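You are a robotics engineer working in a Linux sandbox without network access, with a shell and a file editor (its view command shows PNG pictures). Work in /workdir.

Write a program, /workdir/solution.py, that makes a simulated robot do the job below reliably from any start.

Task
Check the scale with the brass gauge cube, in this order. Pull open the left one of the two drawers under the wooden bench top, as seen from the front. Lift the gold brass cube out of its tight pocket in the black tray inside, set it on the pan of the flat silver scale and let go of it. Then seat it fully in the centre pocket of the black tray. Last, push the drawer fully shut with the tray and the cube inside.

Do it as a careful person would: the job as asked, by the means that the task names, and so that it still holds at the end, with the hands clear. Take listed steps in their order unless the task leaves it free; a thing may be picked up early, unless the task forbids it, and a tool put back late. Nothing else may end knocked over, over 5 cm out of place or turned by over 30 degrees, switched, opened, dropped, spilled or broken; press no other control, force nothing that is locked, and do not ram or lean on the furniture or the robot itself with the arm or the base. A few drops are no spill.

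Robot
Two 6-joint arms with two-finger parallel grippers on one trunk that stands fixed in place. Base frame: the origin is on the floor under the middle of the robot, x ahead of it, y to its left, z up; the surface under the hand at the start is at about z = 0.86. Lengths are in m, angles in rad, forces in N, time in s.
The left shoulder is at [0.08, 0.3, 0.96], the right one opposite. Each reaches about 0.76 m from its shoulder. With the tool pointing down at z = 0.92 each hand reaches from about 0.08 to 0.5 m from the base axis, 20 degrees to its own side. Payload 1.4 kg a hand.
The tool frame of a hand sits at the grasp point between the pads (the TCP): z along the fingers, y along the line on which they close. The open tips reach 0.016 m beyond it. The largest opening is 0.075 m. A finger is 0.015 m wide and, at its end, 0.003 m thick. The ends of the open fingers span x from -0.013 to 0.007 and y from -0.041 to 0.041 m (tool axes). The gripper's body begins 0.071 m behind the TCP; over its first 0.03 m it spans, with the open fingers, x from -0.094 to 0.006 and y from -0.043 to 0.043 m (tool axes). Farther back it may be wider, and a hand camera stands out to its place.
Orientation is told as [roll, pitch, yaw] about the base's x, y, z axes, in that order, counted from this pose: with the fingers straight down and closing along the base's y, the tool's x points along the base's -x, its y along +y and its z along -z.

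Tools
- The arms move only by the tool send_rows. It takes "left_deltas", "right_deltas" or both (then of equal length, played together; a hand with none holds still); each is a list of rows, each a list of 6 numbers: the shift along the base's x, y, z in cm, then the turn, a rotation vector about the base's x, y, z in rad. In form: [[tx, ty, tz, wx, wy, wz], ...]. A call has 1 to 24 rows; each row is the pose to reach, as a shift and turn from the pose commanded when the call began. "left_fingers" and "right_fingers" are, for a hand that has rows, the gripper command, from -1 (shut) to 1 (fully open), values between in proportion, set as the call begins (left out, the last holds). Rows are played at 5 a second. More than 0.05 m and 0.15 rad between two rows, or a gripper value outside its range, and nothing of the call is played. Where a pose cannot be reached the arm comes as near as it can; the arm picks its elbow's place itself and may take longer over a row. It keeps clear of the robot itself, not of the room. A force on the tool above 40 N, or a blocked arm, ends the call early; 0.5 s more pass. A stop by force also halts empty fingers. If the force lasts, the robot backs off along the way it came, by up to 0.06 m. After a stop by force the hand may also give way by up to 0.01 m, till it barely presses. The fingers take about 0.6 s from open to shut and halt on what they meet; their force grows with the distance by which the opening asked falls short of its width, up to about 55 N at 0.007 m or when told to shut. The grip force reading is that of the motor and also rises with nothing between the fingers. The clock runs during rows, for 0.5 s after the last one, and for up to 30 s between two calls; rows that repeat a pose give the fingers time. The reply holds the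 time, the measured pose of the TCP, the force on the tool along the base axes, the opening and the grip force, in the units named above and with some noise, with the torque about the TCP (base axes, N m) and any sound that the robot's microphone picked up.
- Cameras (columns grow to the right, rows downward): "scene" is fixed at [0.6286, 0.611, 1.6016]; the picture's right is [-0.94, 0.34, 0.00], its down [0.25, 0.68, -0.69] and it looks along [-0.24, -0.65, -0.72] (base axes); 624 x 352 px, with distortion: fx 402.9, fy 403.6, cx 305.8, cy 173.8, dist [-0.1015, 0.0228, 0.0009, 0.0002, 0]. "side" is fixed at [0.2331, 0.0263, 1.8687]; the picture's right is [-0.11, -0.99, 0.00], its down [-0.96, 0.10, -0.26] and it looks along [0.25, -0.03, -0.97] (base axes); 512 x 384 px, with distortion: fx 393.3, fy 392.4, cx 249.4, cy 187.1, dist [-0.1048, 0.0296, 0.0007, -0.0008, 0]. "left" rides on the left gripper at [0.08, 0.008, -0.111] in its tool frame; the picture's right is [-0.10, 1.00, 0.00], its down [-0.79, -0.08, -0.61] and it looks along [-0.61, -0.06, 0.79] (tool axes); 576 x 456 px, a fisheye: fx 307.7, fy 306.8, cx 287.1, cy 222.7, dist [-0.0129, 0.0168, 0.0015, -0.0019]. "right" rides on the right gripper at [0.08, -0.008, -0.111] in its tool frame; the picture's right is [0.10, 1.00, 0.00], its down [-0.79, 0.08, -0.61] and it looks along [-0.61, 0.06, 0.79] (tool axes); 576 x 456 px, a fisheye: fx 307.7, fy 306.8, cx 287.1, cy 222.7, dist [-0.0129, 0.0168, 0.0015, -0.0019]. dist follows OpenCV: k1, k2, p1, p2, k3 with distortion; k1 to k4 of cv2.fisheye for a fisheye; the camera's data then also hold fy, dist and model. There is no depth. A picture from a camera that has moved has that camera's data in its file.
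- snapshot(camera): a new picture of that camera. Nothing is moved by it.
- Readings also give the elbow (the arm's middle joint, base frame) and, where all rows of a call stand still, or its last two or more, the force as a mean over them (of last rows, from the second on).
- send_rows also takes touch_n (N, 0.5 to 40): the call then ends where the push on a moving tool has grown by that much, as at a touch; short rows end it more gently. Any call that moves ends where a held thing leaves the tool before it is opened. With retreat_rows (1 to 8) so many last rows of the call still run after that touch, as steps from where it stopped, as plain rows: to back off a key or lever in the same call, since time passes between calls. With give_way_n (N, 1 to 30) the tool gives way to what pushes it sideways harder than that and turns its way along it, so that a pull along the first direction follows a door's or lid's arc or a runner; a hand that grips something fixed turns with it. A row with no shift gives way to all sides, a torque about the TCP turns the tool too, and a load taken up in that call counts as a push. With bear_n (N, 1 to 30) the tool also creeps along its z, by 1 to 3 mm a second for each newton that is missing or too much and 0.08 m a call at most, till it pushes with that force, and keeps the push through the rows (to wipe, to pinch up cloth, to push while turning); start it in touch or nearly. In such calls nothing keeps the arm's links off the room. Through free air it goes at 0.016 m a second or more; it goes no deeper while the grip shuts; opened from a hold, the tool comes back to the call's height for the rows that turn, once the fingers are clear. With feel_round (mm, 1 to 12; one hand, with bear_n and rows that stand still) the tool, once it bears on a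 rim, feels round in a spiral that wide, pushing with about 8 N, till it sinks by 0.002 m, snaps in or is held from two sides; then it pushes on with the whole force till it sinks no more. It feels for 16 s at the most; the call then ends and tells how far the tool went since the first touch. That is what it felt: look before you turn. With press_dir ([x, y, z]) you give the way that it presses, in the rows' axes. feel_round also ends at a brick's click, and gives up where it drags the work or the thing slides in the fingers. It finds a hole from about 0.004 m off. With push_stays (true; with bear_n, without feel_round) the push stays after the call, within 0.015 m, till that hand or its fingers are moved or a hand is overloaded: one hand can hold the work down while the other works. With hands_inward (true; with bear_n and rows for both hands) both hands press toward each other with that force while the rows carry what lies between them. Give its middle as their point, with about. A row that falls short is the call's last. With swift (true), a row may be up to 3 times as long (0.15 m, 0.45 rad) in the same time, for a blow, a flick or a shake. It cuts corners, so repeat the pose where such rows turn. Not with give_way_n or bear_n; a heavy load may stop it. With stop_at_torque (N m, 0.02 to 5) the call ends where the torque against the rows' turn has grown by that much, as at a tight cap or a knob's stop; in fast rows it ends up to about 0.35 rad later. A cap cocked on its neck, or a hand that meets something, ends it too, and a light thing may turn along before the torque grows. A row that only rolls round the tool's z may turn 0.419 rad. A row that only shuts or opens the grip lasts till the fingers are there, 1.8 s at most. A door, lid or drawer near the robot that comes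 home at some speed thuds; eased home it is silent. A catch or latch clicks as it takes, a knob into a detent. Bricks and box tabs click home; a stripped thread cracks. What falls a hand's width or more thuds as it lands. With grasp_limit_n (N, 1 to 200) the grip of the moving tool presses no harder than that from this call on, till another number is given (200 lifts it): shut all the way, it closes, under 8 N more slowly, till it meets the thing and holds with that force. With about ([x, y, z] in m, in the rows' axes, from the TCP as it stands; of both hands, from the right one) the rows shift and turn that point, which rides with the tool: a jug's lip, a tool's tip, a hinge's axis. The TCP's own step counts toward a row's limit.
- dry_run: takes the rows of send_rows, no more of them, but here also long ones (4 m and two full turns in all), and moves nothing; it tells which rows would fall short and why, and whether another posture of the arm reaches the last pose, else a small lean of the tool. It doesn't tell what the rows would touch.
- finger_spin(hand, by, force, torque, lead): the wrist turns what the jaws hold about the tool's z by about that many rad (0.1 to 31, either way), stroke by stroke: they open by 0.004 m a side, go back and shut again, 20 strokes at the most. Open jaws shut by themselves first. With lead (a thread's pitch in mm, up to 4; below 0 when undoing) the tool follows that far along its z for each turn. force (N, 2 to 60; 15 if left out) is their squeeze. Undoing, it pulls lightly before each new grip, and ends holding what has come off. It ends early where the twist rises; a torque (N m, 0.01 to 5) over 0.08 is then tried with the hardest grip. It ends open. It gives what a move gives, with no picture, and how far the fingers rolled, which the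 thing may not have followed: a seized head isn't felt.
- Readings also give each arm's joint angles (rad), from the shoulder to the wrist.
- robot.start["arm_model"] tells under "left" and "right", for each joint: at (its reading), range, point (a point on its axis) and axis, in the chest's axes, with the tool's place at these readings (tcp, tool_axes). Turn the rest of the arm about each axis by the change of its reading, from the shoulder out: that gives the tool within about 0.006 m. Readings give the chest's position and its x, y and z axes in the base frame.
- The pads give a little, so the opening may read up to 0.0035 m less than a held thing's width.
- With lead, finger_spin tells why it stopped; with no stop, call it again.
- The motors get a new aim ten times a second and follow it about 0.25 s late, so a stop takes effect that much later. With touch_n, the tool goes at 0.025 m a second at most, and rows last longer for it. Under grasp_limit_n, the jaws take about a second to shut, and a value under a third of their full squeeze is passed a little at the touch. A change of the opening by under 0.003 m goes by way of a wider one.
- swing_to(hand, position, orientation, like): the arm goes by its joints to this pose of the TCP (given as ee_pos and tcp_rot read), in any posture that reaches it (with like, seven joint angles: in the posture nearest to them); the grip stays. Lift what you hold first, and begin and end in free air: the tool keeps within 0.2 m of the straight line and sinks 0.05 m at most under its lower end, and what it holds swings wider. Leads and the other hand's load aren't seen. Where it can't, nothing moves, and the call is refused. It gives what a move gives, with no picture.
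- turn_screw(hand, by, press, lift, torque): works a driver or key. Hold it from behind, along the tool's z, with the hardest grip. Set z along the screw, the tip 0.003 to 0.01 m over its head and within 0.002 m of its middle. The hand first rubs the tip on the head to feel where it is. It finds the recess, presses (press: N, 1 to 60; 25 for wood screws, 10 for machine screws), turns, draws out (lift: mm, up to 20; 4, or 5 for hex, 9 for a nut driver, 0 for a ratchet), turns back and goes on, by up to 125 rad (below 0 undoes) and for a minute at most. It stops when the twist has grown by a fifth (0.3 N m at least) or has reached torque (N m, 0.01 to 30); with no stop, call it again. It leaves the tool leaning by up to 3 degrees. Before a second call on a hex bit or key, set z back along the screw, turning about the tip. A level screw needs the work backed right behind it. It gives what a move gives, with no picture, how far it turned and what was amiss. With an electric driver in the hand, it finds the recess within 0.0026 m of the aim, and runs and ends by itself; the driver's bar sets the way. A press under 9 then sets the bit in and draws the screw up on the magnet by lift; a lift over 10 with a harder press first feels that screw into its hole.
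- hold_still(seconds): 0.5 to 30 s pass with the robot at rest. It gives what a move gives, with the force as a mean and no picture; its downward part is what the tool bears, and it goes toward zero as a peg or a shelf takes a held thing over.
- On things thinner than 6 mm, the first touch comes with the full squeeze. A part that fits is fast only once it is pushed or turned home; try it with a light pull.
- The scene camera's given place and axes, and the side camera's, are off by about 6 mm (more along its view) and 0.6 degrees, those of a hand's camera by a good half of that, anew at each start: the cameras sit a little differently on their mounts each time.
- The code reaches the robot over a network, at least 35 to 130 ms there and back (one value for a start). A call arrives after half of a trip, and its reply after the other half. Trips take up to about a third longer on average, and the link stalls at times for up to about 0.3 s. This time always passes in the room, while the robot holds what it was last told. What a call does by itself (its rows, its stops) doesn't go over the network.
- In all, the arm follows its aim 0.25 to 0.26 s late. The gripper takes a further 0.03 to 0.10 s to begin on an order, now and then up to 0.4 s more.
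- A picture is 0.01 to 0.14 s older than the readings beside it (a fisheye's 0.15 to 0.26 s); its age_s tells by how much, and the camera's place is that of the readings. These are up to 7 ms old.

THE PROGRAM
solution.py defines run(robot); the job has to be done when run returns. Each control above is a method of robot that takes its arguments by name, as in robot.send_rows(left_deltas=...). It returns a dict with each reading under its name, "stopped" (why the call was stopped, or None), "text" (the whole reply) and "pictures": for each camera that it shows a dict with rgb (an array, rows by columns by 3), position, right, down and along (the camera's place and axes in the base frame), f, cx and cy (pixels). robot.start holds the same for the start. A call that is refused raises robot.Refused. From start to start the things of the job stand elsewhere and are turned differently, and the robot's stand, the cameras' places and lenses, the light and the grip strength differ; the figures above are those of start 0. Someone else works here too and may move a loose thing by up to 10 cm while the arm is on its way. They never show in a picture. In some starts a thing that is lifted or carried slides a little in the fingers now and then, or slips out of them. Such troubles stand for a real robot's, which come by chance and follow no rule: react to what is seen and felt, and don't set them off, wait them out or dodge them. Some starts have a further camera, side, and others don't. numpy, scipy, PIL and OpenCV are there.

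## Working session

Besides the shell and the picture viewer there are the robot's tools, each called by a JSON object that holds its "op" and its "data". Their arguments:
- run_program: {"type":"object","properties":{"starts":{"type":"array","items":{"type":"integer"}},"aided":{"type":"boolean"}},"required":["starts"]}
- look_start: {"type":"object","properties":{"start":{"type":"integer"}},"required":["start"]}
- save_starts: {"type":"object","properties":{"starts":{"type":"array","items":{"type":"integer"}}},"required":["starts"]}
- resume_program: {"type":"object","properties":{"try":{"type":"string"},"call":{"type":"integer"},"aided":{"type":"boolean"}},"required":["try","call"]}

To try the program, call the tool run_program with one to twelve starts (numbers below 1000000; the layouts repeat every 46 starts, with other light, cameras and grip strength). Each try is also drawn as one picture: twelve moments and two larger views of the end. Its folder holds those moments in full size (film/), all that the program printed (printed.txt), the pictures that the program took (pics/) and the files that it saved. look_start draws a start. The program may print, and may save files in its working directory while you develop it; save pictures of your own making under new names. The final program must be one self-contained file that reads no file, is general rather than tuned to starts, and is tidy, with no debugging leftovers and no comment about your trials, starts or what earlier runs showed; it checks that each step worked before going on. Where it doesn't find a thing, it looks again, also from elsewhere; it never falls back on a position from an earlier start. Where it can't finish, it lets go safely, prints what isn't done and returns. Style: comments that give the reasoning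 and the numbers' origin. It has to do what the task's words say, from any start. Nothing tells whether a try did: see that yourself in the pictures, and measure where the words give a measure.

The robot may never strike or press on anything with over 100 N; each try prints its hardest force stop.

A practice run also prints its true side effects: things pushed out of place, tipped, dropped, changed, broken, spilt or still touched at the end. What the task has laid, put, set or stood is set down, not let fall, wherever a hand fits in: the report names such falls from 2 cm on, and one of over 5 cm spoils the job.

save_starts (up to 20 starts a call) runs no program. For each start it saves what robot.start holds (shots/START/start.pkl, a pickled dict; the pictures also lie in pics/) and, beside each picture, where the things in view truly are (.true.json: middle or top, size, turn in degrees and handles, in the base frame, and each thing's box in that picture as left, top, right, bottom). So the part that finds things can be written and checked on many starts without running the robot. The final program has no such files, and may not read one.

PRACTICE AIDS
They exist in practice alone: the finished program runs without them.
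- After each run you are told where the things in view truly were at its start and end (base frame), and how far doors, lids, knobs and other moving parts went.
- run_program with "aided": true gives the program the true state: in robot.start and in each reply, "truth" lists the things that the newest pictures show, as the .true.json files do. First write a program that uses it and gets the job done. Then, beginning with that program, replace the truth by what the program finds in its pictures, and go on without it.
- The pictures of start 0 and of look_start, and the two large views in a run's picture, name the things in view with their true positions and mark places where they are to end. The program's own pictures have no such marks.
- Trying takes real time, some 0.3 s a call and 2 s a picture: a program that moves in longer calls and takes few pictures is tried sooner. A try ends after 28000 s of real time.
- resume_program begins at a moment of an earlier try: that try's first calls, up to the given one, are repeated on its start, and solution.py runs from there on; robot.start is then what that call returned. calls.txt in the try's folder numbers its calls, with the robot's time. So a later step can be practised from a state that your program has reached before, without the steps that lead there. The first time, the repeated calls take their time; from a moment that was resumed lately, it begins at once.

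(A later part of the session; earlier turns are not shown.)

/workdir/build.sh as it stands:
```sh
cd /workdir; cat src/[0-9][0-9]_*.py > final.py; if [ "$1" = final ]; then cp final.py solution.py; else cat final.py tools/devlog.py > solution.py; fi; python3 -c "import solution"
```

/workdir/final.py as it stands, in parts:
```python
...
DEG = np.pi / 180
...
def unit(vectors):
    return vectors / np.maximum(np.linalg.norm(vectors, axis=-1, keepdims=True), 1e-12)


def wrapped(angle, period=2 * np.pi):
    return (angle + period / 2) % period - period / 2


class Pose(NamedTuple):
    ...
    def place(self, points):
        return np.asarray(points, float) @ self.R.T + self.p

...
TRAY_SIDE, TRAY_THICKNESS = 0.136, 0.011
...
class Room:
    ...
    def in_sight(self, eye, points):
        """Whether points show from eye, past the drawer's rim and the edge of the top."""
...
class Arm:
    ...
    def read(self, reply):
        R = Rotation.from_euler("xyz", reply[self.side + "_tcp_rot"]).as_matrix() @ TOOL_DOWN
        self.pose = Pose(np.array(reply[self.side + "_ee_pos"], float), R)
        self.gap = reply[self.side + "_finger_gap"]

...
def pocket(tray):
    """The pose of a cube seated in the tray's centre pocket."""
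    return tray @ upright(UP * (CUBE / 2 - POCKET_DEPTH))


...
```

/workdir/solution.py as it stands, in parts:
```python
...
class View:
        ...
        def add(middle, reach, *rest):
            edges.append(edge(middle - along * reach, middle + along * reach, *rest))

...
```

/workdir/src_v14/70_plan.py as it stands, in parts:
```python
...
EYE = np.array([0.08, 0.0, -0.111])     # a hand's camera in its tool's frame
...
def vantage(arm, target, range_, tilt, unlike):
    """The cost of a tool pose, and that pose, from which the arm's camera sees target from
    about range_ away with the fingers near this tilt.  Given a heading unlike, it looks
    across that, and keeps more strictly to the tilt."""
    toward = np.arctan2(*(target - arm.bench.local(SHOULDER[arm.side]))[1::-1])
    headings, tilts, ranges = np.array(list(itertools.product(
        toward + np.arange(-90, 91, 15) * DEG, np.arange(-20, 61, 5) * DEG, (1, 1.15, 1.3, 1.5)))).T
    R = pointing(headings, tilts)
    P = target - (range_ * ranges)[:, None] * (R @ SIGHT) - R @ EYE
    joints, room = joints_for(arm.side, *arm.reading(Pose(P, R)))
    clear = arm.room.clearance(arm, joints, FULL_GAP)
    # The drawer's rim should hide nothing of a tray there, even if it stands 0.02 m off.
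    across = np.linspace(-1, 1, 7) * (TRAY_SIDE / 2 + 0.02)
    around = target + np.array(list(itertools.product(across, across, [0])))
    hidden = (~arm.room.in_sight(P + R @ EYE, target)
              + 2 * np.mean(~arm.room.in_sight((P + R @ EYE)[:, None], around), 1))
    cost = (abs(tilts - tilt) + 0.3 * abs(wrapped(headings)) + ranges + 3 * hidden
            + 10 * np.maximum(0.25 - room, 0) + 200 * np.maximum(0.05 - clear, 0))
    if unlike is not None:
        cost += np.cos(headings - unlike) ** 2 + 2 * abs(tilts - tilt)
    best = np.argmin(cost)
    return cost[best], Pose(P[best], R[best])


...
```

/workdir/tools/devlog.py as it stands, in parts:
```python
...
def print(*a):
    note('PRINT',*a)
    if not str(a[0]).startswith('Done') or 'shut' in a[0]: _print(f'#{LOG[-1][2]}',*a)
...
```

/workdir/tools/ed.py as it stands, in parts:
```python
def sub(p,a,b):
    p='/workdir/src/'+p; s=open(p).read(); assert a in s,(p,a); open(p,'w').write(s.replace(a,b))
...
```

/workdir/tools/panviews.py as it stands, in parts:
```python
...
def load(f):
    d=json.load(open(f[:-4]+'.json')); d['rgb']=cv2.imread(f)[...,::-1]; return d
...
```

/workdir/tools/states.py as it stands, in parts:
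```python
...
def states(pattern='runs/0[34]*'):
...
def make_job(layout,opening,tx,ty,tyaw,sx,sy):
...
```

```bash
cd /workdir && python3 - <<'E'
import glob,re,numpy as np
rows=[];n=0
for f in sorted(glob.glob('runs/0[3-6]*/log.txt')):
    for l in open(f):
        if 'inspect' in l and 'TRUE' in l:
            tilt=float(l.split('tilt')[-1]); z=re.search(r'rel \[(.*?)\]',l).group(1).split()
            n+=1
            if (l.split()[1]=='True')!=(tilt<2 and float(z[2])<13.5): print(f,l[:200])
            if tilt<1:
                for m in re.findall(r'az(-?\d+) el(\d+) r([\d.]+) along (-?[\d.]+) across (-?[\d.]+) off ([\d.]+)',l): rows.append([float(x) for x in m])
R=np.array(rows); print(n,len(R))
for lo,hi in ((20,40),(40,45),(45,50),(50,55),(55,60),(60,90)):
    s=R[(R[:,1]>=lo)&(R[:,1]<hi)]
    if len(s): print(lo,hi,len(s),'along',s[:,3].mean().round(1),s[:,3].std().round(1),'across',s[:,4].mean().round(1),s[:,4].std().round(1))
E
ls runs | wc -l; ls runs/*/log.txt | wc -l; cat /tmp/t_route.py 2>/dev/null | head -40
```

```text
runs/038_start31/log.txt    inspect True az27 el47 r0.22 along -2.0 across 0.3 off 0.9 | az113 el42 r0.19 along -0.9 across 2.2 off 1.4  TRUE cube rel [-2.  1. 12.] yaw 0.0 tilt 90

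runs/038_start32/log.txt    inspect True az19 el43 r0.24 along -2.3 across 2.0 off 0.8 | az-46 el43 r0.24 along -1.5 across -0.6 off 0.4  TRUE cube rel [-0.7  0.7 12. ] yaw -1.0 tilt 90

runs/039_start34/log.txt    inspect True az17 el43 r0.23 along -1.5 across 2.3 off 0.8 | az-58 el45 r0.23 along -1.3 across -0.2 off 0.9  TRUE cube rel [ 1. -0. 12.] yaw 35.0 tilt 90

runs/039_start35/log.txt    inspect True az18 el48 r0.24 along -2.3 across 1.7 off 0.9 | az-76 el44 r0.21 along -0.5 across -3.1 off 0.6  TRUE cube rel [-1.4  0.  12. ] yaw 0.0 tilt 180

runs/039_start39/log.txt    inspect True az-62 el42 r0.22 along -1.1 across 0.4 off 1.6 | az12 el42 r0.24 along -1.3 across 0.7 off 1.2  TRUE cube rel [ 2.1  0.8 12. ] yaw 0.0 tilt 90

runs/039_start40/log.txt    inspect True az25 el43 r0.24 along -2.3 across 0.5 off 0.4 | az117 el44 r0.21 along -2.3 across 1.8 off 1.0  TRUE cube rel [-1.  1. 12.] yaw 3.0 tilt 90

runs/043_start16/log.txt    inspect True az20 el40 r0.23 along -0.8 across 1.1 off 0.9 | az-46 el44 r0.26 along -3.4 across 0.2 off 1.6  TRUE cube rel [ 1.  1. 12.] yaw 0.0 tilt 90

runs/045_start1019/log.txt    inspect True az15 el43 r0.20 along -1.4 across 2.0 off 1.7 | az-77 el42 r0.24 along 0.1 across 1.4 off 0.9  TRUE cube rel [-1.  1. 12.] yaw 35.0 tilt 90

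runs/045_start1022/log.txt    inspect True az56 el50 r0.23 along -1.8 across -0.0 off 0.8 | az147 el47 r0.21 along 0.6 across 0.7 off 1.3  TRUE cube rel [ 0. -1. 12.] yaw 0.0 tilt 180

runs/050_start1025/log.txt    inspect True az26 el44 r0.19 along -0.8 across 1.0 off 1.1 | az-49 el39 r0.22 along -1.1 across -0.1 off 0.6  TRUE cube rel [ 0.9 -1.1 12. ] yaw -45.0 tilt 90

runs/050_start1032/log.txt    inspect True az23 el42 r0.24 along -2.9 across 0.9 off 0.6 | az-22 el43 r0.22 along -2.7 across -1.7 off 0.8  TRUE cube rel [-1.4  0.  12. ] yaw 33.0 tilt 90

runs/051_start1038/log.txt    inspect True az33 el55 r0.21 along -0.7 across 1.2 off 1.3 | az121 el44 r0.21 along -2.0 across 1.7 off 1.2  TRUE cube rel [-1. -1. 12.] yaw -37.0 tilt 90

runs/054_start1049/log.txt    inspect True az25 el54 r0.20 along -1.6 across 1.2 off 1.9 | az117 el42 r0.24 along -1.7 across 0.7 off 1.6  TRUE cube rel [-2.  2. 12.] yaw -44.0 tilt 90

84 116
20 40 3 along -1.9 2.5 across 1.2 1.0
40 45 65 along -2.0 1.3 across 0.3 1.2
45 50 24 along -1.9 0.8 across 0.5 0.8
50 55 17 along -1.0 0.8 across -0.3 1.3
55 60 5 along 0.2 1.9 across -0.4 1.4
60 90 2 along 1.4 0.4 across 0.1 0.8
243
167
import sys,json
exec(open('/workdir/tools/states.py').read())
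S=pickle.load(open('/tmp/states.pkl','rb')); out=[]; fails=0; lens=[]; over=[]
for name,lay,st in S[::2]:
    job=make_job(lay,*st); room=job.room
    for weighed in (False,True):
        room.cube=(room.tray.pose@upright([-0.042,-0.042,CUBE/2-POCKET_DEPTH])) if not weighed else room.scale.pose@upright(PAN_MIDDLE+[-0.035,0,CUBE/2])
        cost,arm,aim,tilt=job.best_grip(weighed)
        if cost>1000: continue
        g=Pose(*gripping(aim.p,aim.yaw,tilt)); held=g.inverse()@aim
        onward=destinations(room,weighed); costs=[s.setting(job.arms.index(arm),tilt) for s in onward]
        c=np.argmin([x.min() for x in costs]); site,face,t2=cheapest(costs[c])
        place=tipped(upright(onward[c].cubes[site].p,onward[c].headings[site,face]),TILTS[t2]-tilt); e=place@held.inverse()
        for k in range(3):
            arm.pose=arm.reading(g.shifted(0.028*UP+0.045*backing(g.R))); arm.aim=arm.within_reach(arm.pose.shifted(SAG))
            try: way=arm.route(arm.reading(e.shifted(STAND_OFF*backing(e.R))),0.025,True)
            except Trouble as t: fails+=1; print(name,weighed,t); continue
            P,R,_=chain(arm.side,np.vstack([np.linspace(a,b,60) for a,b in zip(way,way[1:])]))
            pts=arm.bench.local((P-SAG)[:,None]+held.place(corners([-CUBE/2]*3,[CUBE/2]*3))@np.swapaxes(R,1,2))
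            out.append(min(distance(pts,BENCH[:1]).min(),distance(room.scale.pose.local(pts),SCALE).min())); lens.append(P[:,2].max())
            over.append(room.overhang(pts.mean(1)).max())
        arm.aim=arm.pose=arm.rest
print(len(out),'fails',fails,'clear mm',np.percentile(out,[0,5,10,25,50])*1000,'top z',np.percentile(lens,[50,90,100]),'overhang',np.percentile(over,[50,90,100]))
```

```bash
cd /workdir && cat tools/states.py; cat tools/ed.py; ls /tmp/states.pkl; cat tools/slips.py | head -40
```

```text
# states (bench, opening, tray, scale) gathered from dev logs
import re,glob,pickle,os
exec(open('/workdir/tools/lib.py').read())
def states(pattern='runs/0[34]*'):
    out=[]
    for d in sorted(glob.glob('/workdir/'+pattern)):
        if not os.path.exists(d+'/log.txt'): continue
        st=int(d.split('start')[-1].split('_')[0]); last=None
        for l in open(d+'/log.txt'):
            m=re.match(r'\s+survey opening ([\d.]+) true \S+ tray \(array\(\[\s*([-\d.]+)\s*,\s*([-\d.]+)\s*\]\), ([-\d]+)\) scale \[\s*([-\d.]+)\s+([-\d.]+)\s*\]',l)
            if m: last=tuple(map(float,m.groups()))
        if last: out.append((os.path.basename(d),st%46,last))
    return out
class Fake:
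    Refused=Exception
    def __init__(s,start): s.start=start
_S={}
def make_job(layout,opening,tx,ty,tyaw,sx,sy):
    if layout not in _S:
        s=pickle.load(open(f'/workdir/shots/{layout}/start.pkl','rb'))
        tr=json.load(open(glob.glob(f'/workdir/shots/{layout}/pics/*scene.true.json')[0]))
        _S[layout]=(s,tr)
    s,tr=_S[layout]
    tr=tr if isinstance(tr,list) else tr.get('things',tr)
    d=[x for x in tr if x['name']=='left inspection bench drawer'][0]
    h=np.array(d['handles'][0] if not isinstance(d['handles'][0],dict) else d['handles'][0]['centre'],float); a=np.array(d['axis'],float)
    job=Job(Fake(s)); B=upright([h[0],h[1],0],np.arctan2(-a[1],-a[0]))
    for arm in job.arms: arm.bench=B; arm.aim=arm.pose=arm.rest
    job.room.opening=opening; job.room.tray.put(upright([tx/1000,ty/1000,0],tyaw*DEG)); job.room.scale.put(upright([sx/1000,sy/1000,0],0))
    return job
def sub(p,a,b):
    p='/workdir/src/'+p; s=open(p).read(); assert a in s,(p,a); open(p,'w').write(s.replace(a,b))
def cut(p,a,b,new):
    p='/workdir/src/'+p; s=open(p).read(); i=s.index(a); j=s.index(b,i) if b else len(s); open(p,'w').write(s[:i]+new+s[j:])
/tmp/states.pkl
import glob,re,collections,sys
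n=0; rows=[]
for f in sorted(glob.glob('/workdir/runs/*/log.txt')):
    run=f.split('/')[-2]
    if int(run[:3])<int(sys.argv[1]): continue
    L=open(f).read().split('\n'); n+=1
    for i,l in enumerate(L):
        if 'left the tool' in l and 'open_drawer' not in l and 'slide_drawer' not in l:
            tag=l.split()[3]; z=float(re.search(r'p=\[[^,]*,[^,]*, ([\d.]+)\]',l).group(1))
            row=re.search(r'n=(\d+).*in row (\d+)',l)
            land=next((re.search(r'TRUE cube rel \[([^\]]*)\]',m).group(1) for m in L[i:] if 'TRUE cube rel' in m),None)
            p=[float(x) for x in land.split()] if land else None
            on=p is not None and max(abs(p[0]),abs(p[1]))<75 and p[2]>10
            rows.append((run,tag[:22],z,row and row.groups()[::-1],p,on))
print(n,'runs',len(rows),'slips',collections.Counter(r[1] for r in rows))
for r in rows:
    if r[5] and r[2]>0.775: print(r)
print('travel slips off the tray',[(r[0][9:],round(r[2],2)) for r in rows if r[1].startswith('travel') and not r[5]])
```

```bash
cd /workdir && cat > /tmp/t_vant.py <<'E'
import sys,json
exec(open('/workdir/tools/states.py').read())
S=pickle.load(open('/tmp/states.pkl','rb'))
S=S[::2]+states('runs/061_start1077')+states('runs/041_start38')
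src=open('/workdir/src/70_plan.py').read()
for margin in ('0.02','0.035','0.05'):
    exec(src.replace('(TRAY_SIDE / 2 + 0.02)',f'(TRAY_SIDE / 2 + {margin})'))
    res=[]
    for name,lay,st in S:
        job=make_job(lay,*st); room=job.room; place=pocket(room.tray.pose); rnd=np.random.default_rng(0)
        g=np.linspace(-1,1,15)*TRAY_SIDE/2; pts=room.tray.pose.place(list(itertools.product(g,g,[0])))
        for k in range(2):
            heading=rnd.uniform(0,np.pi); hs=[]
            for _ in range(2):
                c,pose=min((vantage(a,place.p,0.2,30*DEG,heading) for a in job.arms),key=lambda x:x[0])
                eye=pose.place(EYE); heading=np.arctan2(*(place.p-eye)[1::-1]); hs.append(heading)
                o=room.opening; h=[]
                for e in (0,0.01,0.025):
                    room.opening=o-e; h.append(1-room.in_sight(eye,pts).mean())
                room.opening=o
                res.append(h+[np.arcsin(unit(eye-place.p)[2])/DEG,np.linalg.norm(eye-place.p),abs(wrapped(hs[0]-hs[-1],np.pi))/DEG])
    r=np.array(res)
    print(margin,len(r),'hidden>0.1',(r[:,:3]>0.1).mean(0),'>0.25',(r[:,:3]>0.25).mean(0),'el',np.percentile(r[:,3],[50,90,100]),'range',np.percentile(r[:,4],[50,90,100]),'apart',np.percentile(r[1::2,5],[0,10,50]))
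    print(r[-8:].round(2))
E
time python3 /tmp/t_vant.py; grep -n -E "PRINT" runs/041_start38/log.txt | head -20
```

```text
0.02 112 hidden>0.1 [0.     0.     0.2143] >0.25 [0.     0.     0.0625] el [41.9454 51.9454 61.9454] range [0.2301 0.2301 0.3001] apart [15.     48.9926 75.    ]
[[ 0.    0.    0.16 46.95  0.23  0.  ]
 [ 0.    0.    0.   41.95  0.23 75.  ]
 [ 0.    0.    0.27 41.95  0.23  0.  ]
 [ 0.    0.    0.   41.95  0.2  60.  ]
 [ 0.    0.    0.   41.95  0.2   0.  ]
 [ 0.    0.    0.05 46.95  0.3  60.  ]
 [ 0.    0.    0.05 46.95  0.3   0.  ]
 [ 0.    0.    0.   41.95  0.2  60.  ]]
0.035 112 hidden>0.1 [0.     0.     0.1607] >0.25 [0. 0. 0.] el [41.9454 51.9454 66.9454] range [0.2301 0.2301 0.3001] apart [15.     48.0141 75.    ]
[[ 0.    0.    0.16 46.95  0.23  0.  ]
 [ 0.    0.    0.   41.95  0.23 75.  ]
 [ 0.    0.    0.   41.95  0.23  0.  ]
 [ 0.    0.    0.16 46.95  0.23 60.  ]
 [ 0.    0.    0.   41.95  0.2   0.  ]
 [ 0.    0.    0.05 46.95  0.3  60.  ]
 [ 0.    0.    0.05 46.95  0.3   0.  ]
 [ 0.    0.    0.   41.95  0.2  60.  ]]
0.05 112 hidden>0.1 [0. 0. 0.] >0.25 [0. 0. 0.] el [41.9454 51.9454 51.9454] range [0.2301 0.2571 0.3001] apart [15. 45. 75.]
[[ 0.    0.    0.   51.95  0.2   0.  ]
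 [ 0.    0.    0.   41.95  0.23 75.  ]
 [ 0.    0.    0.   41.95  0.23  0.  ]
 [ 0.    0.    0.   51.95  0.2  60.  ]
 [ 0.    0.    0.   41.95  0.2   0.  ]
 [ 0.    0.    0.   41.95  0.3  45.  ]
 [ 0.    0.    0.   41.95  0.3   0.  ]
 [ 0.    0.    0.   41.95  0.2  45.  ]]
211:PRINT Setback: the tray is not where it was.
246:PRINT Setback: the tray is not where it was.
253:PRINT Setback: the tray is not where it was.
260:PRINT Setback: the tray is not where it was.
267:PRINT Setback: the tray is not where it was.
273:PRINT Setback: the tray is not where it was.
279:PRINT Setback: the tray is not where it was.
319:PRINT Setback: the tray has been moved.
341:PRINT Setback: the hand was stopped on its way to the cube.
450:PRINT Setback: the hand was stopped on its way to the cube.
real	0m11.754s
user	0m9.803s
sys	0m1.888s
```

```bash
cd /workdir && ls runs/061_start1099 runs/058_start1099; grep -l "Not done" runs/0[3-6]*/printed.txt | while read f; do echo $f; grep "Not done" $f | cut -c1-150; done; python3 tools/slips.py 30; grep -n -E "PRINT|left the tool|grip cost|spot" runs/061_start1099/log.txt | head -40 | cut -c1-250
```

```text
runs/058_start1099:
calls.txt
film
film.png
pics
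printed.txt
solution.py

runs/061_start1099:
calls.txt
film
film.png
fits.pkl
log.pkl
log.txt
pics
printed.txt
solution.py
runs/039_start37/printed.txt
#570 Not done, since it was not seen to have worked: seat the cube in the centre pocket; shut the drawer.
runs/044_start1013/printed.txt
Not done, since the tray is not where it was: seat the cube in the centre pocket; shut the drawer.
runs/044_start1021/printed.txt
Not done, since no grip on the cube is within reach: seat the cube in the centre pocket; shut the drawer.
runs/061_start1099/printed.txt
#97 Not done, since no grip on the cube is within reach: set the cube on the scale; seat the cube in the centre pocket; shut the drawer.
94 runs 40 slips Counter({'withdraw<pick': 15, 'pick': 8, 'travel<land<set_down': 7, 'settle<land<set_down': 3, 'travel<land<seat': 3, 'pick<once': 2, 'withdraw<pick<once': 2})
('038_start32', 'withdraw<pick', 0.9844, ('5', '5'), [-62.2, 11.3, 12.0], True)
('038_start33', 'withdraw<pick', 0.8092, ('5', '5'), [-46.0, -41.0, 14.0], True)
('039_start42', 'withdraw<pick', 0.8109, ('5', '5'), [-41.7, -43.1, 12.0], True)
('039_start44', 'pick', 0.7884, ('3', '3'), [8.5, -0.1, 15.0], True)
('040_start39', 'withdraw<pick', 0.8311, ('5', '5'), [-43.3, -38.8, 14.0], True)
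('040_start44', 'withdraw<pick<once', 0.8234, ('5', '5'), [-0.6, -3.5, 14.0], True)
('040_start44', 'travel<land<seat', 0.8485, ('8', '12'), [-37.5, 0.1, 16.0], True)
('042_start35', 'withdraw<pick<once', 0.9755, ('5', '5'), [-46.0, 2.1, 12.0], True)
('043_start15', 'pick', 0.7805, ('3', '3'), [-40.3, -41.7, 14.0], True)
('043_start15', 'pick', 0.9423, ('3', '3'), [-35.4, -14.1, 12.0], True)
('043_start16', 'pick', 0.9435, ('3', '3'), [-56.0, 45.0, 12.0], True)
('050_start1025', 'withdraw<pick', 0.9633, ('3', '5'), [-60.0, -36.0, 12.0], True)
('050_start1025', 'travel<land<seat', 0.8552, ('14', '14'), [13.0, 51.0, 15.0], True)
('050_start1032', 'withdraw<pick', 0.9795, ('4', '5'), [4.2, -36.8, 12.0], True)
('051_start1043', 'pick', 0.785, ('3', '3'), [-43.0, -41.0, 12.0], True)
('051_start1043', 'travel<land<set_down', 0.8541, ('9', '13'), [30.0, -20.0, 15.0], True)
('054_start1046', 'withdraw<pick', 0.8233, ('5', '5'), [-42.0, -49.0, 15.0], True)
('054_start1046', 'withdraw<pick', 0.8234, ('5', '5'), [-36.0, -47.0, 15.0], True)
('054_start1049', 'withdraw<pick', 0.8078, ('5', '5'), [-40.0, -42.0, 14.0], True)
travel slips off the tray [('34', 0.87), ('35', 0.83), ('39', 0.91), ('39', 0.9), ('1022', 0.86), ('1033', 0.83), ('1099', 1.01)]
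22:PRINT Done: open the left drawer.
25:   spot [-41.9 -42.4  12.6] yaw -0.6 lean [-0.1  0.1]
30:   grip cost 14.9 right heading -1 shift [0. 0.] tilt 4 opening 0.371
31:   grip cost 14.9 right heading -1 shift [0. 0.] tilt 4 opening 0.371
32:   grip cost 14.3 left heading -91 shift [0. 0.] tilt 20 opening 0.443
33:   grip cost 19.8 right heading 89 shift [0. 0.] tilt 16 opening 0.321
34:   grip cost 1159.5 right heading 89 shift [0.2 8. ] tilt 28 opening 0.271
35:   grip cost 14.9 right heading -1 shift [0. 0.] tilt 4 opening 0.371
40:   spot [-42.8 -40.7  16.4] yaw 0.1 lean [-0.  -0.2]
44:   spot [-42.2 -41.9  12.5] yaw 0.6 lean [ 0.6 -0.1]
48:   spot [-42.7 -42.2  12.6] yaw 0.9 lean [ 0.2 -0.1]
53:   spot [-42.4 -42.3  13.9] yaw 0.4 lean [0.6 0.3]
67:#44 t=79.4 r settle<land<set_down n=3 d=[ -0.7   2.7 -25.9] p=[0.3931, 0.0418, 0.7648] F=[-1.4, -1.9, -0.3] gap=0.0004/16.3 stopped in row 3 (right hand): the held thing left the tool; the commanded pose is now the measured one ['stopped in row 3 
68:PRINT Setback: the cube has slipped out of the fingers.
71:   spot [-111.9   96.5    3.8] yaw -11.1 lean [-0.4 -0.5]
73:   grip cost 10.6 right heading 78 shift [0. 0.] tilt 44 opening 0.371
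77:   spot [-109.6  100.1    5.7] yaw -10.1 lean [-0.8 -1.1]
81:   spot [-113.1  103.     6. ] yaw -9.4 lean [-0.9 -1.3]
85:   spot [-114.6  103.6    6.7] yaw -11.0 lean [-0.3 -1.6]
89:   spot [-115.7  102.7    7.8] yaw -10.1 lean [-0.5  0.1]
99:#63 t=108.4 r travel<land<set_down n=20 d=[ 256.6 -155.7  183.7] p=[0.6576, -0.0924, 1.0068] F=[3.6, 0.4, 1.3] gap=0.0002/0.0 stopped in row 20 (right hand): the held thing left the tool; the commanded pose is now the measured one ['stopped in row
100:PRINT Setback: the cube has slipped out of the fingers.
103:   spot None
107:   spot [222.2  61.    0.6] yaw 44.0 lean [-1.3 -0.6]
109:   grip cost 1934.1 left heading -23 shift [0. 0.] tilt 68 opening 0.371
110:   grip cost 1934.1 left heading -23 shift [0. 0.] tilt 68 opening 0.371
111:   grip cost 1304.8 right heading 27 shift [0. 0.] tilt 68 opening 0.443
112:   grip cost 4025.0 right heading 19 shift [0. 0.] tilt 68 opening 0.321
113:   grip cost 12277.4 right heading 19 shift [0. 0.] tilt 68 opening 0.271
126:   spot [243.3  32.9   4.3] yaw 36.5 lean [-1.2 -0.2]
128:   grip cost 1308.2 right heading 26 shift [0. 0.] tilt 68 opening 0.442
129:PRINT Setback: no grip on the cube is within reach.
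132:   spot [243.   29.6   7.5] yaw 36.3 lean [-1.4 -0.1]
134:   grip cost 1356.4 right heading 41 shift [0. 0.] tilt 68 opening 0.442
135:   grip cost 1356.4 right heading 41 shift [0. 0.] tilt 68 opening 0.442
136:   grip cost 1356.5 right heading 41 shift [0. 0.] tilt 68 opening 0.443
137:   grip cost 1510.0 right heading 17 shift [0. 0.] tilt 52 opening 0.392
138:   grip cost 2403.2 right heading 25 shift [0. 0.] tilt 68 opening 0.342
139:   grip cost 1356.4 right heading 41 shift [0. 0.] tilt 68 opening 0.442
140:PRINT Setback: no grip on the cube is within reach.
```

```bash
cd /workdir && python3 - <<'E'
exec(open('tools/ed.py').read())
sub('70_plan.py','''    # The drawer's rim should hide nothing of a tray there, even if it stands 0.02 m off.
    across = np.linspace(-1, 1, 7) * (TRAY_SIDE / 2 + 0.02)
''','''    # The drawer's rim should hide nothing of a tray there, even if it stands 0.025 m off.
    # It is about halfway up to the camera, so that counts double on the floor.
    across = np.linspace(-1, 1, 7) * (TRAY_SIDE / 2 + 0.05)
''')
E
sh build.sh final && rm -rf src_v15 && cp -r src src_v15 && cp solution.py solution_final_v15.py && md5sum solution.py && python3 - <<'E'
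import ast,re
s=open('/workdir/solution.py').read()
print(len(s.split('\n')),'lines; long:',[i+1 for i,l in enumerate(s.split('\n')) if len(l)>100], 'trailing',[i+1 for i,l in enumerate(s.split('\n')) if l!=l.rstrip()])
t=ast.parse(s); names=set()
for n in ast.walk(t):
    if isinstance(n,(ast.FunctionDef,ast.ClassDef)): names.add(n.name)
    if isinstance(n,ast.Name) and isinstance(n.ctx,ast.Store): names.add(n.id)
    if isinstance(n,ast.arg): names.add(n.arg)
print('once:',[n for n in names if len(re.findall(r'\b'+re.escape(n)+r'\b',s))<2])
print([l for l in s.split('\n') if re.search(r'truth|pickle|open\(|imwrite|trial|earlier run|debug',l)])
E
```

```text
3912e2f028eec6c2d2eff8104a9ed226  solution.py
1898 lines; long: [] trailing []
once: ['run', '__matmul__']
[]
```

{"op": "run_program", "data": {"starts": [1100,1101,1102,1103,1104,1105,1106,1107,1108,1109,1110,1111]}}

```text
start 1100: the program ran to its end; ended at 214 s after 135 calls; force stops 2, the hardest at 40 N; side effects: none; picture: runs/062_start1100/film.png
truly, at the start (base frame, m): left inspection bench drawer middle [0.851, -0.167, 0.737], slid to 0.0 (shut 0.0, open 0.445); parts scale pan top [0.684, -0.26, 0.878], turned -135.0 degrees; parts scale tare button middle [0.572, -0.226, 0.879], slid to -0.0 (shut 0.0, open 0.002); hand brush middle [0.318, -0.502, 0.899], turned -132.0 degrees; parts scale middle [0.672, -0.247, 0.869], turned -135.0 degrees; inspection card middle [0.537, -0.636, 0.86], turned -131.0 degrees; right inspection bench drawer middle [0.35, -0.667, 0.737], slid to 0.0 (shut 0.0, open 0.445)
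truly, at the end (base frame, m): left inspection bench drawer middle [0.851, -0.167, 0.737], slid to -0.0 (shut 0.0, open 0.445); parts scale pan top [0.684, -0.26, 0.878], turned -135.0 degrees; hand brush middle [0.318, -0.502, 0.899], turned -132.0 degrees; inspection card middle [0.537, -0.636, 0.86], turned -131.0 degrees
truly, parts that move: left inspection bench drawer slides from 0 (shut) to 445 (open) mm: 0 at the start, 0 to 421.3 on the way, -0 at the end; parts scale tare button slides from 0 (shut) to 2 (open) mm: -0 at the start, -0 to -0 on the way, -0 at the end; right inspection bench drawer slides from 0 (shut) to 445 (open) mm: 0 at the start, 0 to 0 on the way, 0 at the end; press ram slides from 0 (shut) to 38 (open) mm: -0 at the start, -0 to -0 on the way, -0 at the end; press lever turns from 0 (shut) to 90 (open) degrees: -0 at the start, -0 to -0 on the way, -0 at the end
Done: open the left drawer.
Done: set the cube on the scale.
Setback: the cube has slipped out of the fingers.
Done: seat the cube in the centre pocket.
Done: shut the drawer.

start 1101: the program ran to its end; ended at 253 s after 164 calls; force stops 0; side effects: none; picture: runs/062_start1101/film.png
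truly, at the start (base frame, m): left inspection bench drawer middle [0.819, -0.016, 0.737], slid to 0.0 (shut 0.0, open 0.445); parts scale pan top [0.768, -0.2, 0.878], turned -90.0 degrees
truly, at the end (base frame, m): left inspection bench drawer middle [0.819, -0.016, 0.737], slid to -0.0 (shut 0.0, open 0.445); parts scale pan top [0.768, -0.2, 0.878], turned -90.0 degrees
truly, parts that move: left inspection bench drawer slides from 0 (shut) to 445 (open) mm: 0 at the start, 0 to 361.9 on the way, -0 at the end; press ram slides from 0 (shut) to 38 (open) mm: -0 at the start, -0 to -0 on the way, -0 at the end; parts scale tare button slides from 0 (shut) to 2 (open) mm: -0 at the start, -0 to -0 on the way, -0 at the end; press lever turns from 0 (shut) to 90 (open) degrees: -0 at the start, -0 to -0 on the way, -0 at the end
Done: open the left drawer.
Done: set the cube on the scale.
Done: seat the cube in the centre pocket.
Done: shut the drawer.

start 1102: the program ran to its end; ended at 194 s after 125 calls; force stops 0; side effects: none; picture: runs/062_start1102/film.png
truly, at the start (base frame, m): left inspection bench drawer middle [0.851, -0.167, 0.737], slid to 0.0 (shut 0.0, open 0.445); parts scale pan top [0.684, -0.26, 0.878], turned -135.0 degrees; parts scale tare button middle [0.572, -0.226, 0.879], slid to -0.0 (shut 0.0, open 0.002); hand brush middle [0.318, -0.502, 0.899], turned -132.0 degrees
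truly, at the end (base frame, m): left inspection bench drawer middle [0.851, -0.167, 0.737], slid to -0.0 (shut 0.0, open 0.445); parts scale pan top [0.684, -0.26, 0.878], turned -135.0 degrees; hand brush middle [0.318, -0.502, 0.899], turned -132.0 degrees; inspection card middle [0.537, -0.636, 0.86], turned -131.0 degrees
truly, parts that move: left inspection bench drawer slides from 0 (shut) to 445 (open) mm: 0 at the start, 0 to 425.7 on the way, -0 at the end; parts scale tare button slides from 0 (shut) to 2 (open) mm: -0 at the start, -0 to -0 on the way, -0 at the end; right inspection bench drawer slides from 0 (shut) to 445 (open) mm: 0 at the start, 0 to 0 on the way, 0 at the end; press ram slides from 0 (shut) to 38 (open) mm: -0 at the start, -0 to -0 on the way, -0 at the end; press lever turns from 0 (shut) to 90 (open) degrees: -0 at the start, -0 to -0 on the way, -0 at the end
Done: open the left drawer.
Done: set the cube on the scale.
Done: seat the cube in the centre pocket.
Done: shut the drawer.

start 1103: the program ran to its end; ended at 274 s after 186 calls; force stops 0; side effects: none; picture: runs/062_start1103/film.png
truly, at the start (base frame, m): left inspection bench drawer middle [0.819, -0.016, 0.737], slid to 0.0 (shut 0.0, open 0.445); parts scale pan top [0.768, -0.2, 0.878], turned -90.0 degrees; parts scale tare button middle [0.664, -0.255, 0.879], slid to -0.0 (shut 0.0, open 0.002); parts scale middle [0.75, -0.2, 0.869], turned -90.0 degrees; blue cube tray middle [0.74, 0.05, 0.865], turned -90.0 degrees
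truly, at the end (base frame, m): left inspection bench drawer middle [0.819, -0.016, 0.737], slid to -0.0 (shut 0.0, open 0.445); brass cube middle [0.788, 0.029, 0.727], turned -90.0 degrees; parts scale pan top [0.768, -0.2, 0.878], turned -90.0 degrees
truly, parts that move: left inspection bench drawer slides from 0 (shut) to 445 (open) mm: 0 at the start, 0 to 347.8 on the way, -0 at the end; parts scale tare button slides from 0 (shut) to 2 (open) mm: -0 at the start, -0 to -0 on the way, -0 at the end; press ram slides from 0 (shut) to 38 (open) mm: -0 at the start, -0 to -0 on the way, -0 at the end; press lever turns from 0 (shut) to 90 (open) degrees: -0 at the start, -0 to -0 on the way, -0 at the end
Done: open the left drawer.
Done: set the cube on the scale.
Done: seat the cube in the centre pocket.
Done: shut the drawer.

start 1104: the program ran to its end; ended at 197 s after 121 calls; force stops 2, the hardest at 40 N; side effects: none; picture: runs/062_start1104/film.png
truly, at the start (base frame, m): left inspection bench drawer middle [0.851, -0.167, 0.737], slid to 0.0 (shut 0.0, open 0.445); parts scale pan top [0.684, -0.26, 0.878], turned -135.0 degrees; parts scale tare button middle [0.572, -0.226, 0.879], slid to -0.0 (shut 0.0, open 0.002); hand brush middle [0.318, -0.502, 0.899], turned -132.0 degrees; parts scale middle [0.672, -0.247, 0.869], turned -135.0 degrees; inspection card middle [0.537, -0.636, 0.86], turned -131.0 degrees; right inspection bench drawer middle [0.35, -0.667, 0.737], slid to 0.0 (shut 0.0, open 0.445)
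truly, at the end (base frame, m): left inspection bench drawer middle [0.851, -0.167, 0.737], slid to -0.0 (shut 0.0, open 0.445); parts scale pan top [0.684, -0.26, 0.878], turned -135.0 degrees; hand brush middle [0.318, -0.502, 0.899], turned -132.0 degrees; inspection card middle [0.537, -0.636, 0.86], turned -131.0 degrees
truly, parts that move: left inspection bench drawer slides from 0 (shut) to 445 (open) mm: 0 at the start, 0 to 435.5 on the way, -0 at the end; parts scale tare button slides from 0 (shut) to 2 (open) mm: -0 at the start, -0 to -0 on the way, -0 at the end; right inspection bench drawer slides from 0 (shut) to 445 (open) mm: 0 at the start, 0 to 0 on the way, 0 at the end; press ram slides from 0 (shut) to 38 (open) mm: -0 at the start, -0 to -0 on the way, -0 at the end; press lever turns from 0 (shut) to 90 (open) degrees: -0 at the start, -0 to -0 on the way, -0 at the end
Done: open the left drawer.
Done: set the cube on the scale.
Done: seat the cube in the centre pocket.
Done: shut the drawer.

start 1105: the program ran to its end; ended at 354 s after 232 calls; force stops 0; side effects: none; picture: runs/062_start1105/film.png
truly, at the start (base frame, m): left inspection bench drawer middle [0.869, 0.034, 0.737], slid to 0.0 (shut 0.0, open 0.445); parts scale pan top [0.818, -0.15, 0.878], turned -90.0 degrees; parts scale tare button middle [0.714, -0.205, 0.879], slid to -0.0 (shut 0.0, open 0.002)
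truly, at the end (base frame, m): left inspection bench drawer middle [0.869, 0.034, 0.737], slid to -0.0 (shut 0.0, open 0.445); brass cube middle [0.84, -0.082, 0.727], turned -89.0 degrees; parts scale pan top [0.818, -0.15, 0.878], turned -90.0 degrees; black sample tray middle centre pocket top [0.842, -0.083, 0.715], turned -90.0 degrees
truly, parts that move: left inspection bench drawer slides from 0 (shut) to 445 (open) mm: 0 at the start, 0 to 411.2 on the way, -0 at the end; parts scale tare button slides from 0 (shut) to 2 (open) mm: -0 at the start, -0 to -0 on the way, -0 at the end; press ram slides from 0 (shut) to 38 (open) mm: -0 at the start, -0 to -0 on the way, -0 at the end; press lever turns from 0 (shut) to 90 (open) degrees: -0 at the start, -0 to -0 on the way, -0 at the end
Done: open the left drawer.
Done: set the cube on the scale.
Done: seat the cube in the centre pocket.
Done: shut the drawer.

start 1106: the program ran to its end; ended at 219 s after 128 calls; force stops 0; side effects: none; picture: runs/062_start1106/film.png
truly, at the start (base frame, m): left inspection bench drawer middle [0.78, -0.308, 0.737], slid to 0.0 (shut 0.0, open 0.445); parts scale pan top [0.614, -0.402, 0.878], turned -135.0 degrees; parts scale tare button middle [0.501, -0.367, 0.879], slid to -0.0 (shut 0.0, open 0.002); parts scale middle [0.601, -0.389, 0.869], turned -135.0 degrees; hand brush middle [0.247, -0.644, 0.899], turned -132.0 degrees
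truly, at the end (base frame, m): left inspection bench drawer middle [0.78, -0.308, 0.737], slid to -0.0 (shut 0.0, open 0.445); parts scale pan top [0.614, -0.402, 0.878], turned -135.0 degrees; hand brush middle [0.247, -0.644, 0.899], turned -132.0 degrees; parts scale tare button middle [0.501, -0.367, 0.879], slid to -0.0 (shut 0.0, open 0.002); parts scale middle [0.601, -0.389, 0.869], turned -135.0 degrees
truly, parts that move: left inspection bench drawer slides from 0 (shut) to 445 (open) mm: 0 at the start, 0 to 380 on the way, -0 at the end; parts scale tare button slides from 0 (shut) to 2 (open) mm: -0 at the start, -0 to -0 on the way, -0 at the end; press ram slides from 0 (shut) to 38 (open) mm: -0 at the start, -0 to -0 on the way, -0 at the end; press lever turns from 0 (shut) to 90 (open) degrees: -0 at the start, -0 to -0 on the way, -0 at the end
Done: open the left drawer.
Done: set the cube on the scale.
Done: seat the cube in the centre pocket.
Done: shut the drawer.

start 1107: the program ran to its end; ended at 260 s after 162 calls; force stops 0; side effects: none; picture: runs/062_start1107/film.png
truly, at the start (base frame, m): left inspection bench drawer middle [0.819, -0.016, 0.737], slid to 0.0 (shut 0.0, open 0.445); parts scale pan top [0.768, -0.2, 0.878], turned -90.0 degrees
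truly, at the end (base frame, m): left inspection bench drawer middle [0.819, -0.016, 0.737], slid to -0.0 (shut 0.0, open 0.445); parts scale pan top [0.768, -0.2, 0.878], turned -90.0 degrees
truly, parts that move: left inspection bench drawer slides from 0 (shut) to 445 (open) mm: 0 at the start, 0 to 366.8 on the way, -0 at the end; parts scale tare button slides from 0 (shut) to 2 (open) mm: -0 at the start, -0 to -0 on the way, -0 at the end; press ram slides from 0 (shut) to 38 (open) mm: -0 at the start, -0 to -0 on the way, -0 at the end; press lever turns from 0 (shut) to 90 (open) degrees: -0 at the start, -0 to -0 on the way, -0 at the end
Done: open the left drawer.
Done: set the cube on the scale.
Setback: the tray is not where it was.
Done: seat the cube in the centre pocket.
Done: shut the drawer.

start 1108: the program ran to its end; ended at 191 s after 123 calls; force stops 1, the hardest at 40 N; side effects: none; picture: runs/062_start1108/film.png
truly, at the start (base frame, m): left inspection bench drawer middle [0.78, -0.237, 0.737], slid to 0.0 (shut 0.0, open 0.445); parts scale pan top [0.614, -0.331, 0.878], turned -135.0 degrees; hand brush middle [0.247, -0.573, 0.899], turned -132.0 degrees; parts scale tare button middle [0.501, -0.296, 0.879], slid to -0.0 (shut 0.0, open 0.002); inspection card middle [0.467, -0.707, 0.86], turned -131.0 degrees; right inspection bench drawer middle [0.28, -0.738, 0.737], slid to 0.0 (shut 0.0, open 0.445); parts scale middle [0.601, -0.318, 0.869], turned -135.0 degrees; reject dish middle [0.396, -0.863, 0.881], turned -135.0 degrees
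truly, at the end (base frame, m): left inspection bench drawer middle [0.78, -0.237, 0.737], slid to -0.0 (shut 0.0, open 0.445); brass cube middle [0.711, -0.266, 0.727], turned -134.0 degrees; parts scale pan top [0.614, -0.331, 0.878], turned -135.0 degrees; hand brush middle [0.247, -0.573, 0.899], turned -132.0 degrees; parts scale tare button middle [0.501, -0.296, 0.879], slid to -0.0 (shut 0.0, open 0.002); inspection card middle [0.467, -0.707, 0.86], turned -131.0 degrees; parts scale middle [0.601, -0.318, 0.869], turned -135.0 degrees
truly, parts that move: left inspection bench drawer slides from 0 (shut) to 445 (open) mm: 0 at the start, 0 to 367.1 on the way, -0 at the end; parts scale tare button slides from 0 (shut) to 2 (open) mm: -0 at the start, -0 to -0 on the way, -0 at the end; right inspection bench drawer slides from 0 (shut) to 445 (open) mm: 0 at the start, 0 to 0 on the way, 0 at the end; press ram slides from 0 (shut) to 38 (open) mm: -0 at the start, -0 to -0 on the way, -0 at the end; press lever turns from 0 (shut) to 90 (open) degrees: -0 at the start, -0 to -0 on the way, -0 at the end
Done: open the left drawer.
Done: set the cube on the scale.
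Done: seat the cube in the centre pocket.
Done: shut the drawer.

start 1109: the program ran to its end; ended at 285 s after 192 calls; force stops 0; side effects: none; picture: runs/062_start1109/film.png
truly, at the start (base frame, m): left inspection bench drawer middle [0.869, 0.034, 0.737], slid to 0.0 (shut 0.0, open 0.445); parts scale pan top [0.818, -0.15, 0.878], turned -90.0 degrees
truly, at the end (base frame, m): left inspection bench drawer middle [0.869, 0.034, 0.737], slid to -0.0 (shut 0.0, open 0.445); brass cube middle [0.911, -0.107, 0.727], turned 2.0 degrees; parts scale pan top [0.818, -0.15, 0.878], turned -90.0 degrees
truly, parts that move: left inspection bench drawer slides from 0 (shut) to 445 (open) mm: 0 at the start, 0 to 408.8 on the way, -0 at the end; parts scale tare button slides from 0 (shut) to 2 (open) mm: -0 at the start, -0 to -0 on the way, -0 at the end; press ram slides from 0 (shut) to 38 (open) mm: -0 at the start, -0 to -0 on the way, -0 at the end; right inspection bench drawer slides from 0 (shut) to 445 (open) mm: 0 at the start, 0 to 0 on the way, 0 at the end
Done: open the left drawer.
Done: set the cube on the scale.
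Done: seat the cube in the centre pocket.
Done: shut the drawer.

start 1110: the program ran to its end; ended at 269 s after 177 calls; force stops 0; side effects: none; picture: runs/062_start1110/film.png
truly, at the start (base frame, m): left inspection bench drawer middle [0.869, 0.034, 0.737], slid to 0.0 (shut 0.0, open 0.445); parts scale pan top [0.818, -0.15, 0.878], turned -90.0 degrees; parts scale tare button middle [0.714, -0.205, 0.879], slid to -0.0 (shut 0.0, open 0.002); parts scale middle [0.8, -0.15, 0.869], turned -90.0 degrees; blue cube tray middle [0.79, 0.1, 0.865], turned -90.0 degrees
truly, at the end (base frame, m): left inspection bench drawer middle [0.869, 0.034, 0.737], slid to -0.0 (shut 0.0, open 0.445); brass cube middle [0.831, 0.003, 0.727], turned 176.0 degrees; parts scale pan top [0.818, -0.15, 0.878], turned -90.0 degrees; black sample tray middle centre pocket top [0.832, 0.003, 0.715], turned -92.0 degrees
truly, parts that move: left inspection bench drawer slides from 0 (shut) to 445 (open) mm: 0 at the start, 0 to 424.7 on the way, -0 at the end; parts scale tare button slides from 0 (shut) to 2 (open) mm: -0 at the start, -0 to -0 on the way, -0 at the end; press ram slides from 0 (shut) to 38 (open) mm: -0 at the start, -0 to -0 on the way, -0 at the end; press lever turns from 0 (shut) to 90 (open) degrees: -0 at the start, -0 to -0 on the way, -0 at the end
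Done: open the left drawer.
Setback: the scale has been moved.
Done: set the cube on the scale.
Done: seat the cube in the centre pocket.
Done: shut the drawer.

start 1111: the program ran to its end; ended at 238 s after 162 calls; force stops 0; side effects: none; picture: runs/062_start1111/film.png
truly, at the start (base frame, m): left inspection bench drawer middle [0.869, 0.334, 0.737], slid to 0.0 (shut 0.0, open 0.445); parts scale pan top [0.818, 0.15, 0.878], turned -90.0 degrees; hand brush middle [0.73, -0.28, 0.899], turned -87.0 degrees
truly, at the end (base frame, m): left inspection bench drawer middle [0.869, 0.334, 0.737], slid to -0.0 (shut 0.0, open 0.445); brass cube middle [0.963, 0.19, 0.727], turned 0.0 degrees; parts scale pan top [0.818, 0.15, 0.878], turned -90.0 degrees
truly, parts that move: left inspection bench drawer slides from 0 (shut) to 445 (open) mm: 0 at the start, 0 to 421.2 on the way, -0 at the end; parts scale tare button slides from 0 (shut) to 2 (open) mm: -0 at the start, -0 to -0 on the way, -0 at the end; press ram slides from 0 (shut) to 38 (open) mm: -0 at the start, -0 to -0 on the way, -0 at the end; press lever turns from 0 (shut) to 90 (open) degrees: -0 at the start, -0 to -0 on the way, -0 at the end
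Done: open the left drawer.
Done: set the cube on the scale.
Done: seat the cube in the centre pocket.
Done: shut the drawer.
```

```bash
cd /workdir && cat tools/panviews.py tools/endviews.py; rm -f /tmp/pan*.png /tmp/end*.png; python3 tools/panviews.py 062_; python3 tools/endviews.py 062_; ls /tmp/pan*.png /tmp/end*.png; tail -12 runs/062_start1104/calls.txt | cut -c1-250
```

```text
import sys,glob,json,cv2,numpy as np,os
sys.path.insert(0,'/workdir')
import final as S
def load(f):
    d=json.load(open(f[:-4]+'.json')); d['rgb']=cv2.imread(f)[...,::-1]; return d
tiles=[]
for run in sorted(sum([glob.glob(f'/workdir/runs/{a}*') for a in sys.argv[1:]],[])):
    fs=sorted(glob.glob(run+'/pics/*.png'),key=lambda f:int(os.path.basename(f).split('_')[0]))
    got=[]
    for f in fs:
        if 'scene' in f or 'side' in f: continue
        d=load(f)
        if d['position'][2]<0.9: continue
        v=S.View(d)
        for c,a in S.gold_patches(v):
            r=np.sqrt(1.5/a)*307*0.025
            P=v.eye+r*v.ray(c)
            if 0.18<r<0.36 and abs(P[2]-0.89)<0.05 and abs(c[0]-288)<160 and 20<c[1]<200:
                got.append((min(c[1],110)+100*r,f))
    if not got: print('none',run); continue
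    f=max(got)[1]
    im=cv2.resize(cv2.imread(f)[:300,48:528],(380,238),interpolation=cv2.INTER_AREA)
    cv2.putText(im,run.split('start')[-1]+' '+os.path.basename(f),(4,230),0,0.55,(0,0,255),2); tiles.append(im)
for k in range(0,len(tiles),12):
    t=tiles[k:k+12]
    while len(t)%4: t.append(np.zeros_like(t[0]))
    cv2.imwrite(f'/tmp/pan{k//12}.png',np.vstack([np.hstack(t[i:i+4]) for i in range(0,len(t),4)]))
import sys,glob,json,cv2,numpy as np,os
sys.path.insert(0,'/workdir')
import final as S
def load(f):
    d=json.load(open(f[:-4]+'.json')); d['rgb']=cv2.imread(f)[...,::-1]; return d
tiles=[]
for run in sorted(sum([glob.glob(f'/workdir/runs/{a}*') for a in sys.argv[1:]],[])):
    fs=sorted(glob.glob(run+'/pics/*.png'),key=lambda f:int(os.path.basename(f).split('_')[0]))
    for f in fs[-2:]:
        d=load(f); v=S.View(d); p=S.gold_patches(v)
        c=max(p,key=lambda x:x[1])[0] if p else np.array([288,150])
        im=cv2.getRectSubPix(cv2.imread(f),(200,170),tuple(map(float,c)))
        im=np.uint8(255*(im/255.)**0.6)
        im=cv2.resize(im,(380,323),interpolation=cv2.INTER_CUBIC)
        cv2.putText(im,run.split('start')[-1]+' '+os.path.basename(f),(4,16),0,0.5,(0,255,255),1); tiles.append(im)
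for k in range(0,len(tiles),12):
    t=tiles[k:k+12]
    while len(t)%4: t.append(np.zeros_like(t[0]))
    cv2.imwrite(f'/tmp/end{k//12}.png',np.vstack([np.hstack(t[i:i+4]) for i in range(0,len(t),4)]))
/tmp/end0.png
/tmp/end1.png
/tmp/pan0.png
110 160.6 s snapshot
111 165.4 s send_rows
112 170.9 s send_rows
113 172.9 s send_rows
114 178.3 s send_rows
115 183.6 s send_rows
116 185.8 s send_rows
117 187.6 s send_rows
118 188.9 s send_rows
119 190.3 s send_rows
120 191.9 s send_rows
121 197.1 s send_rows
```

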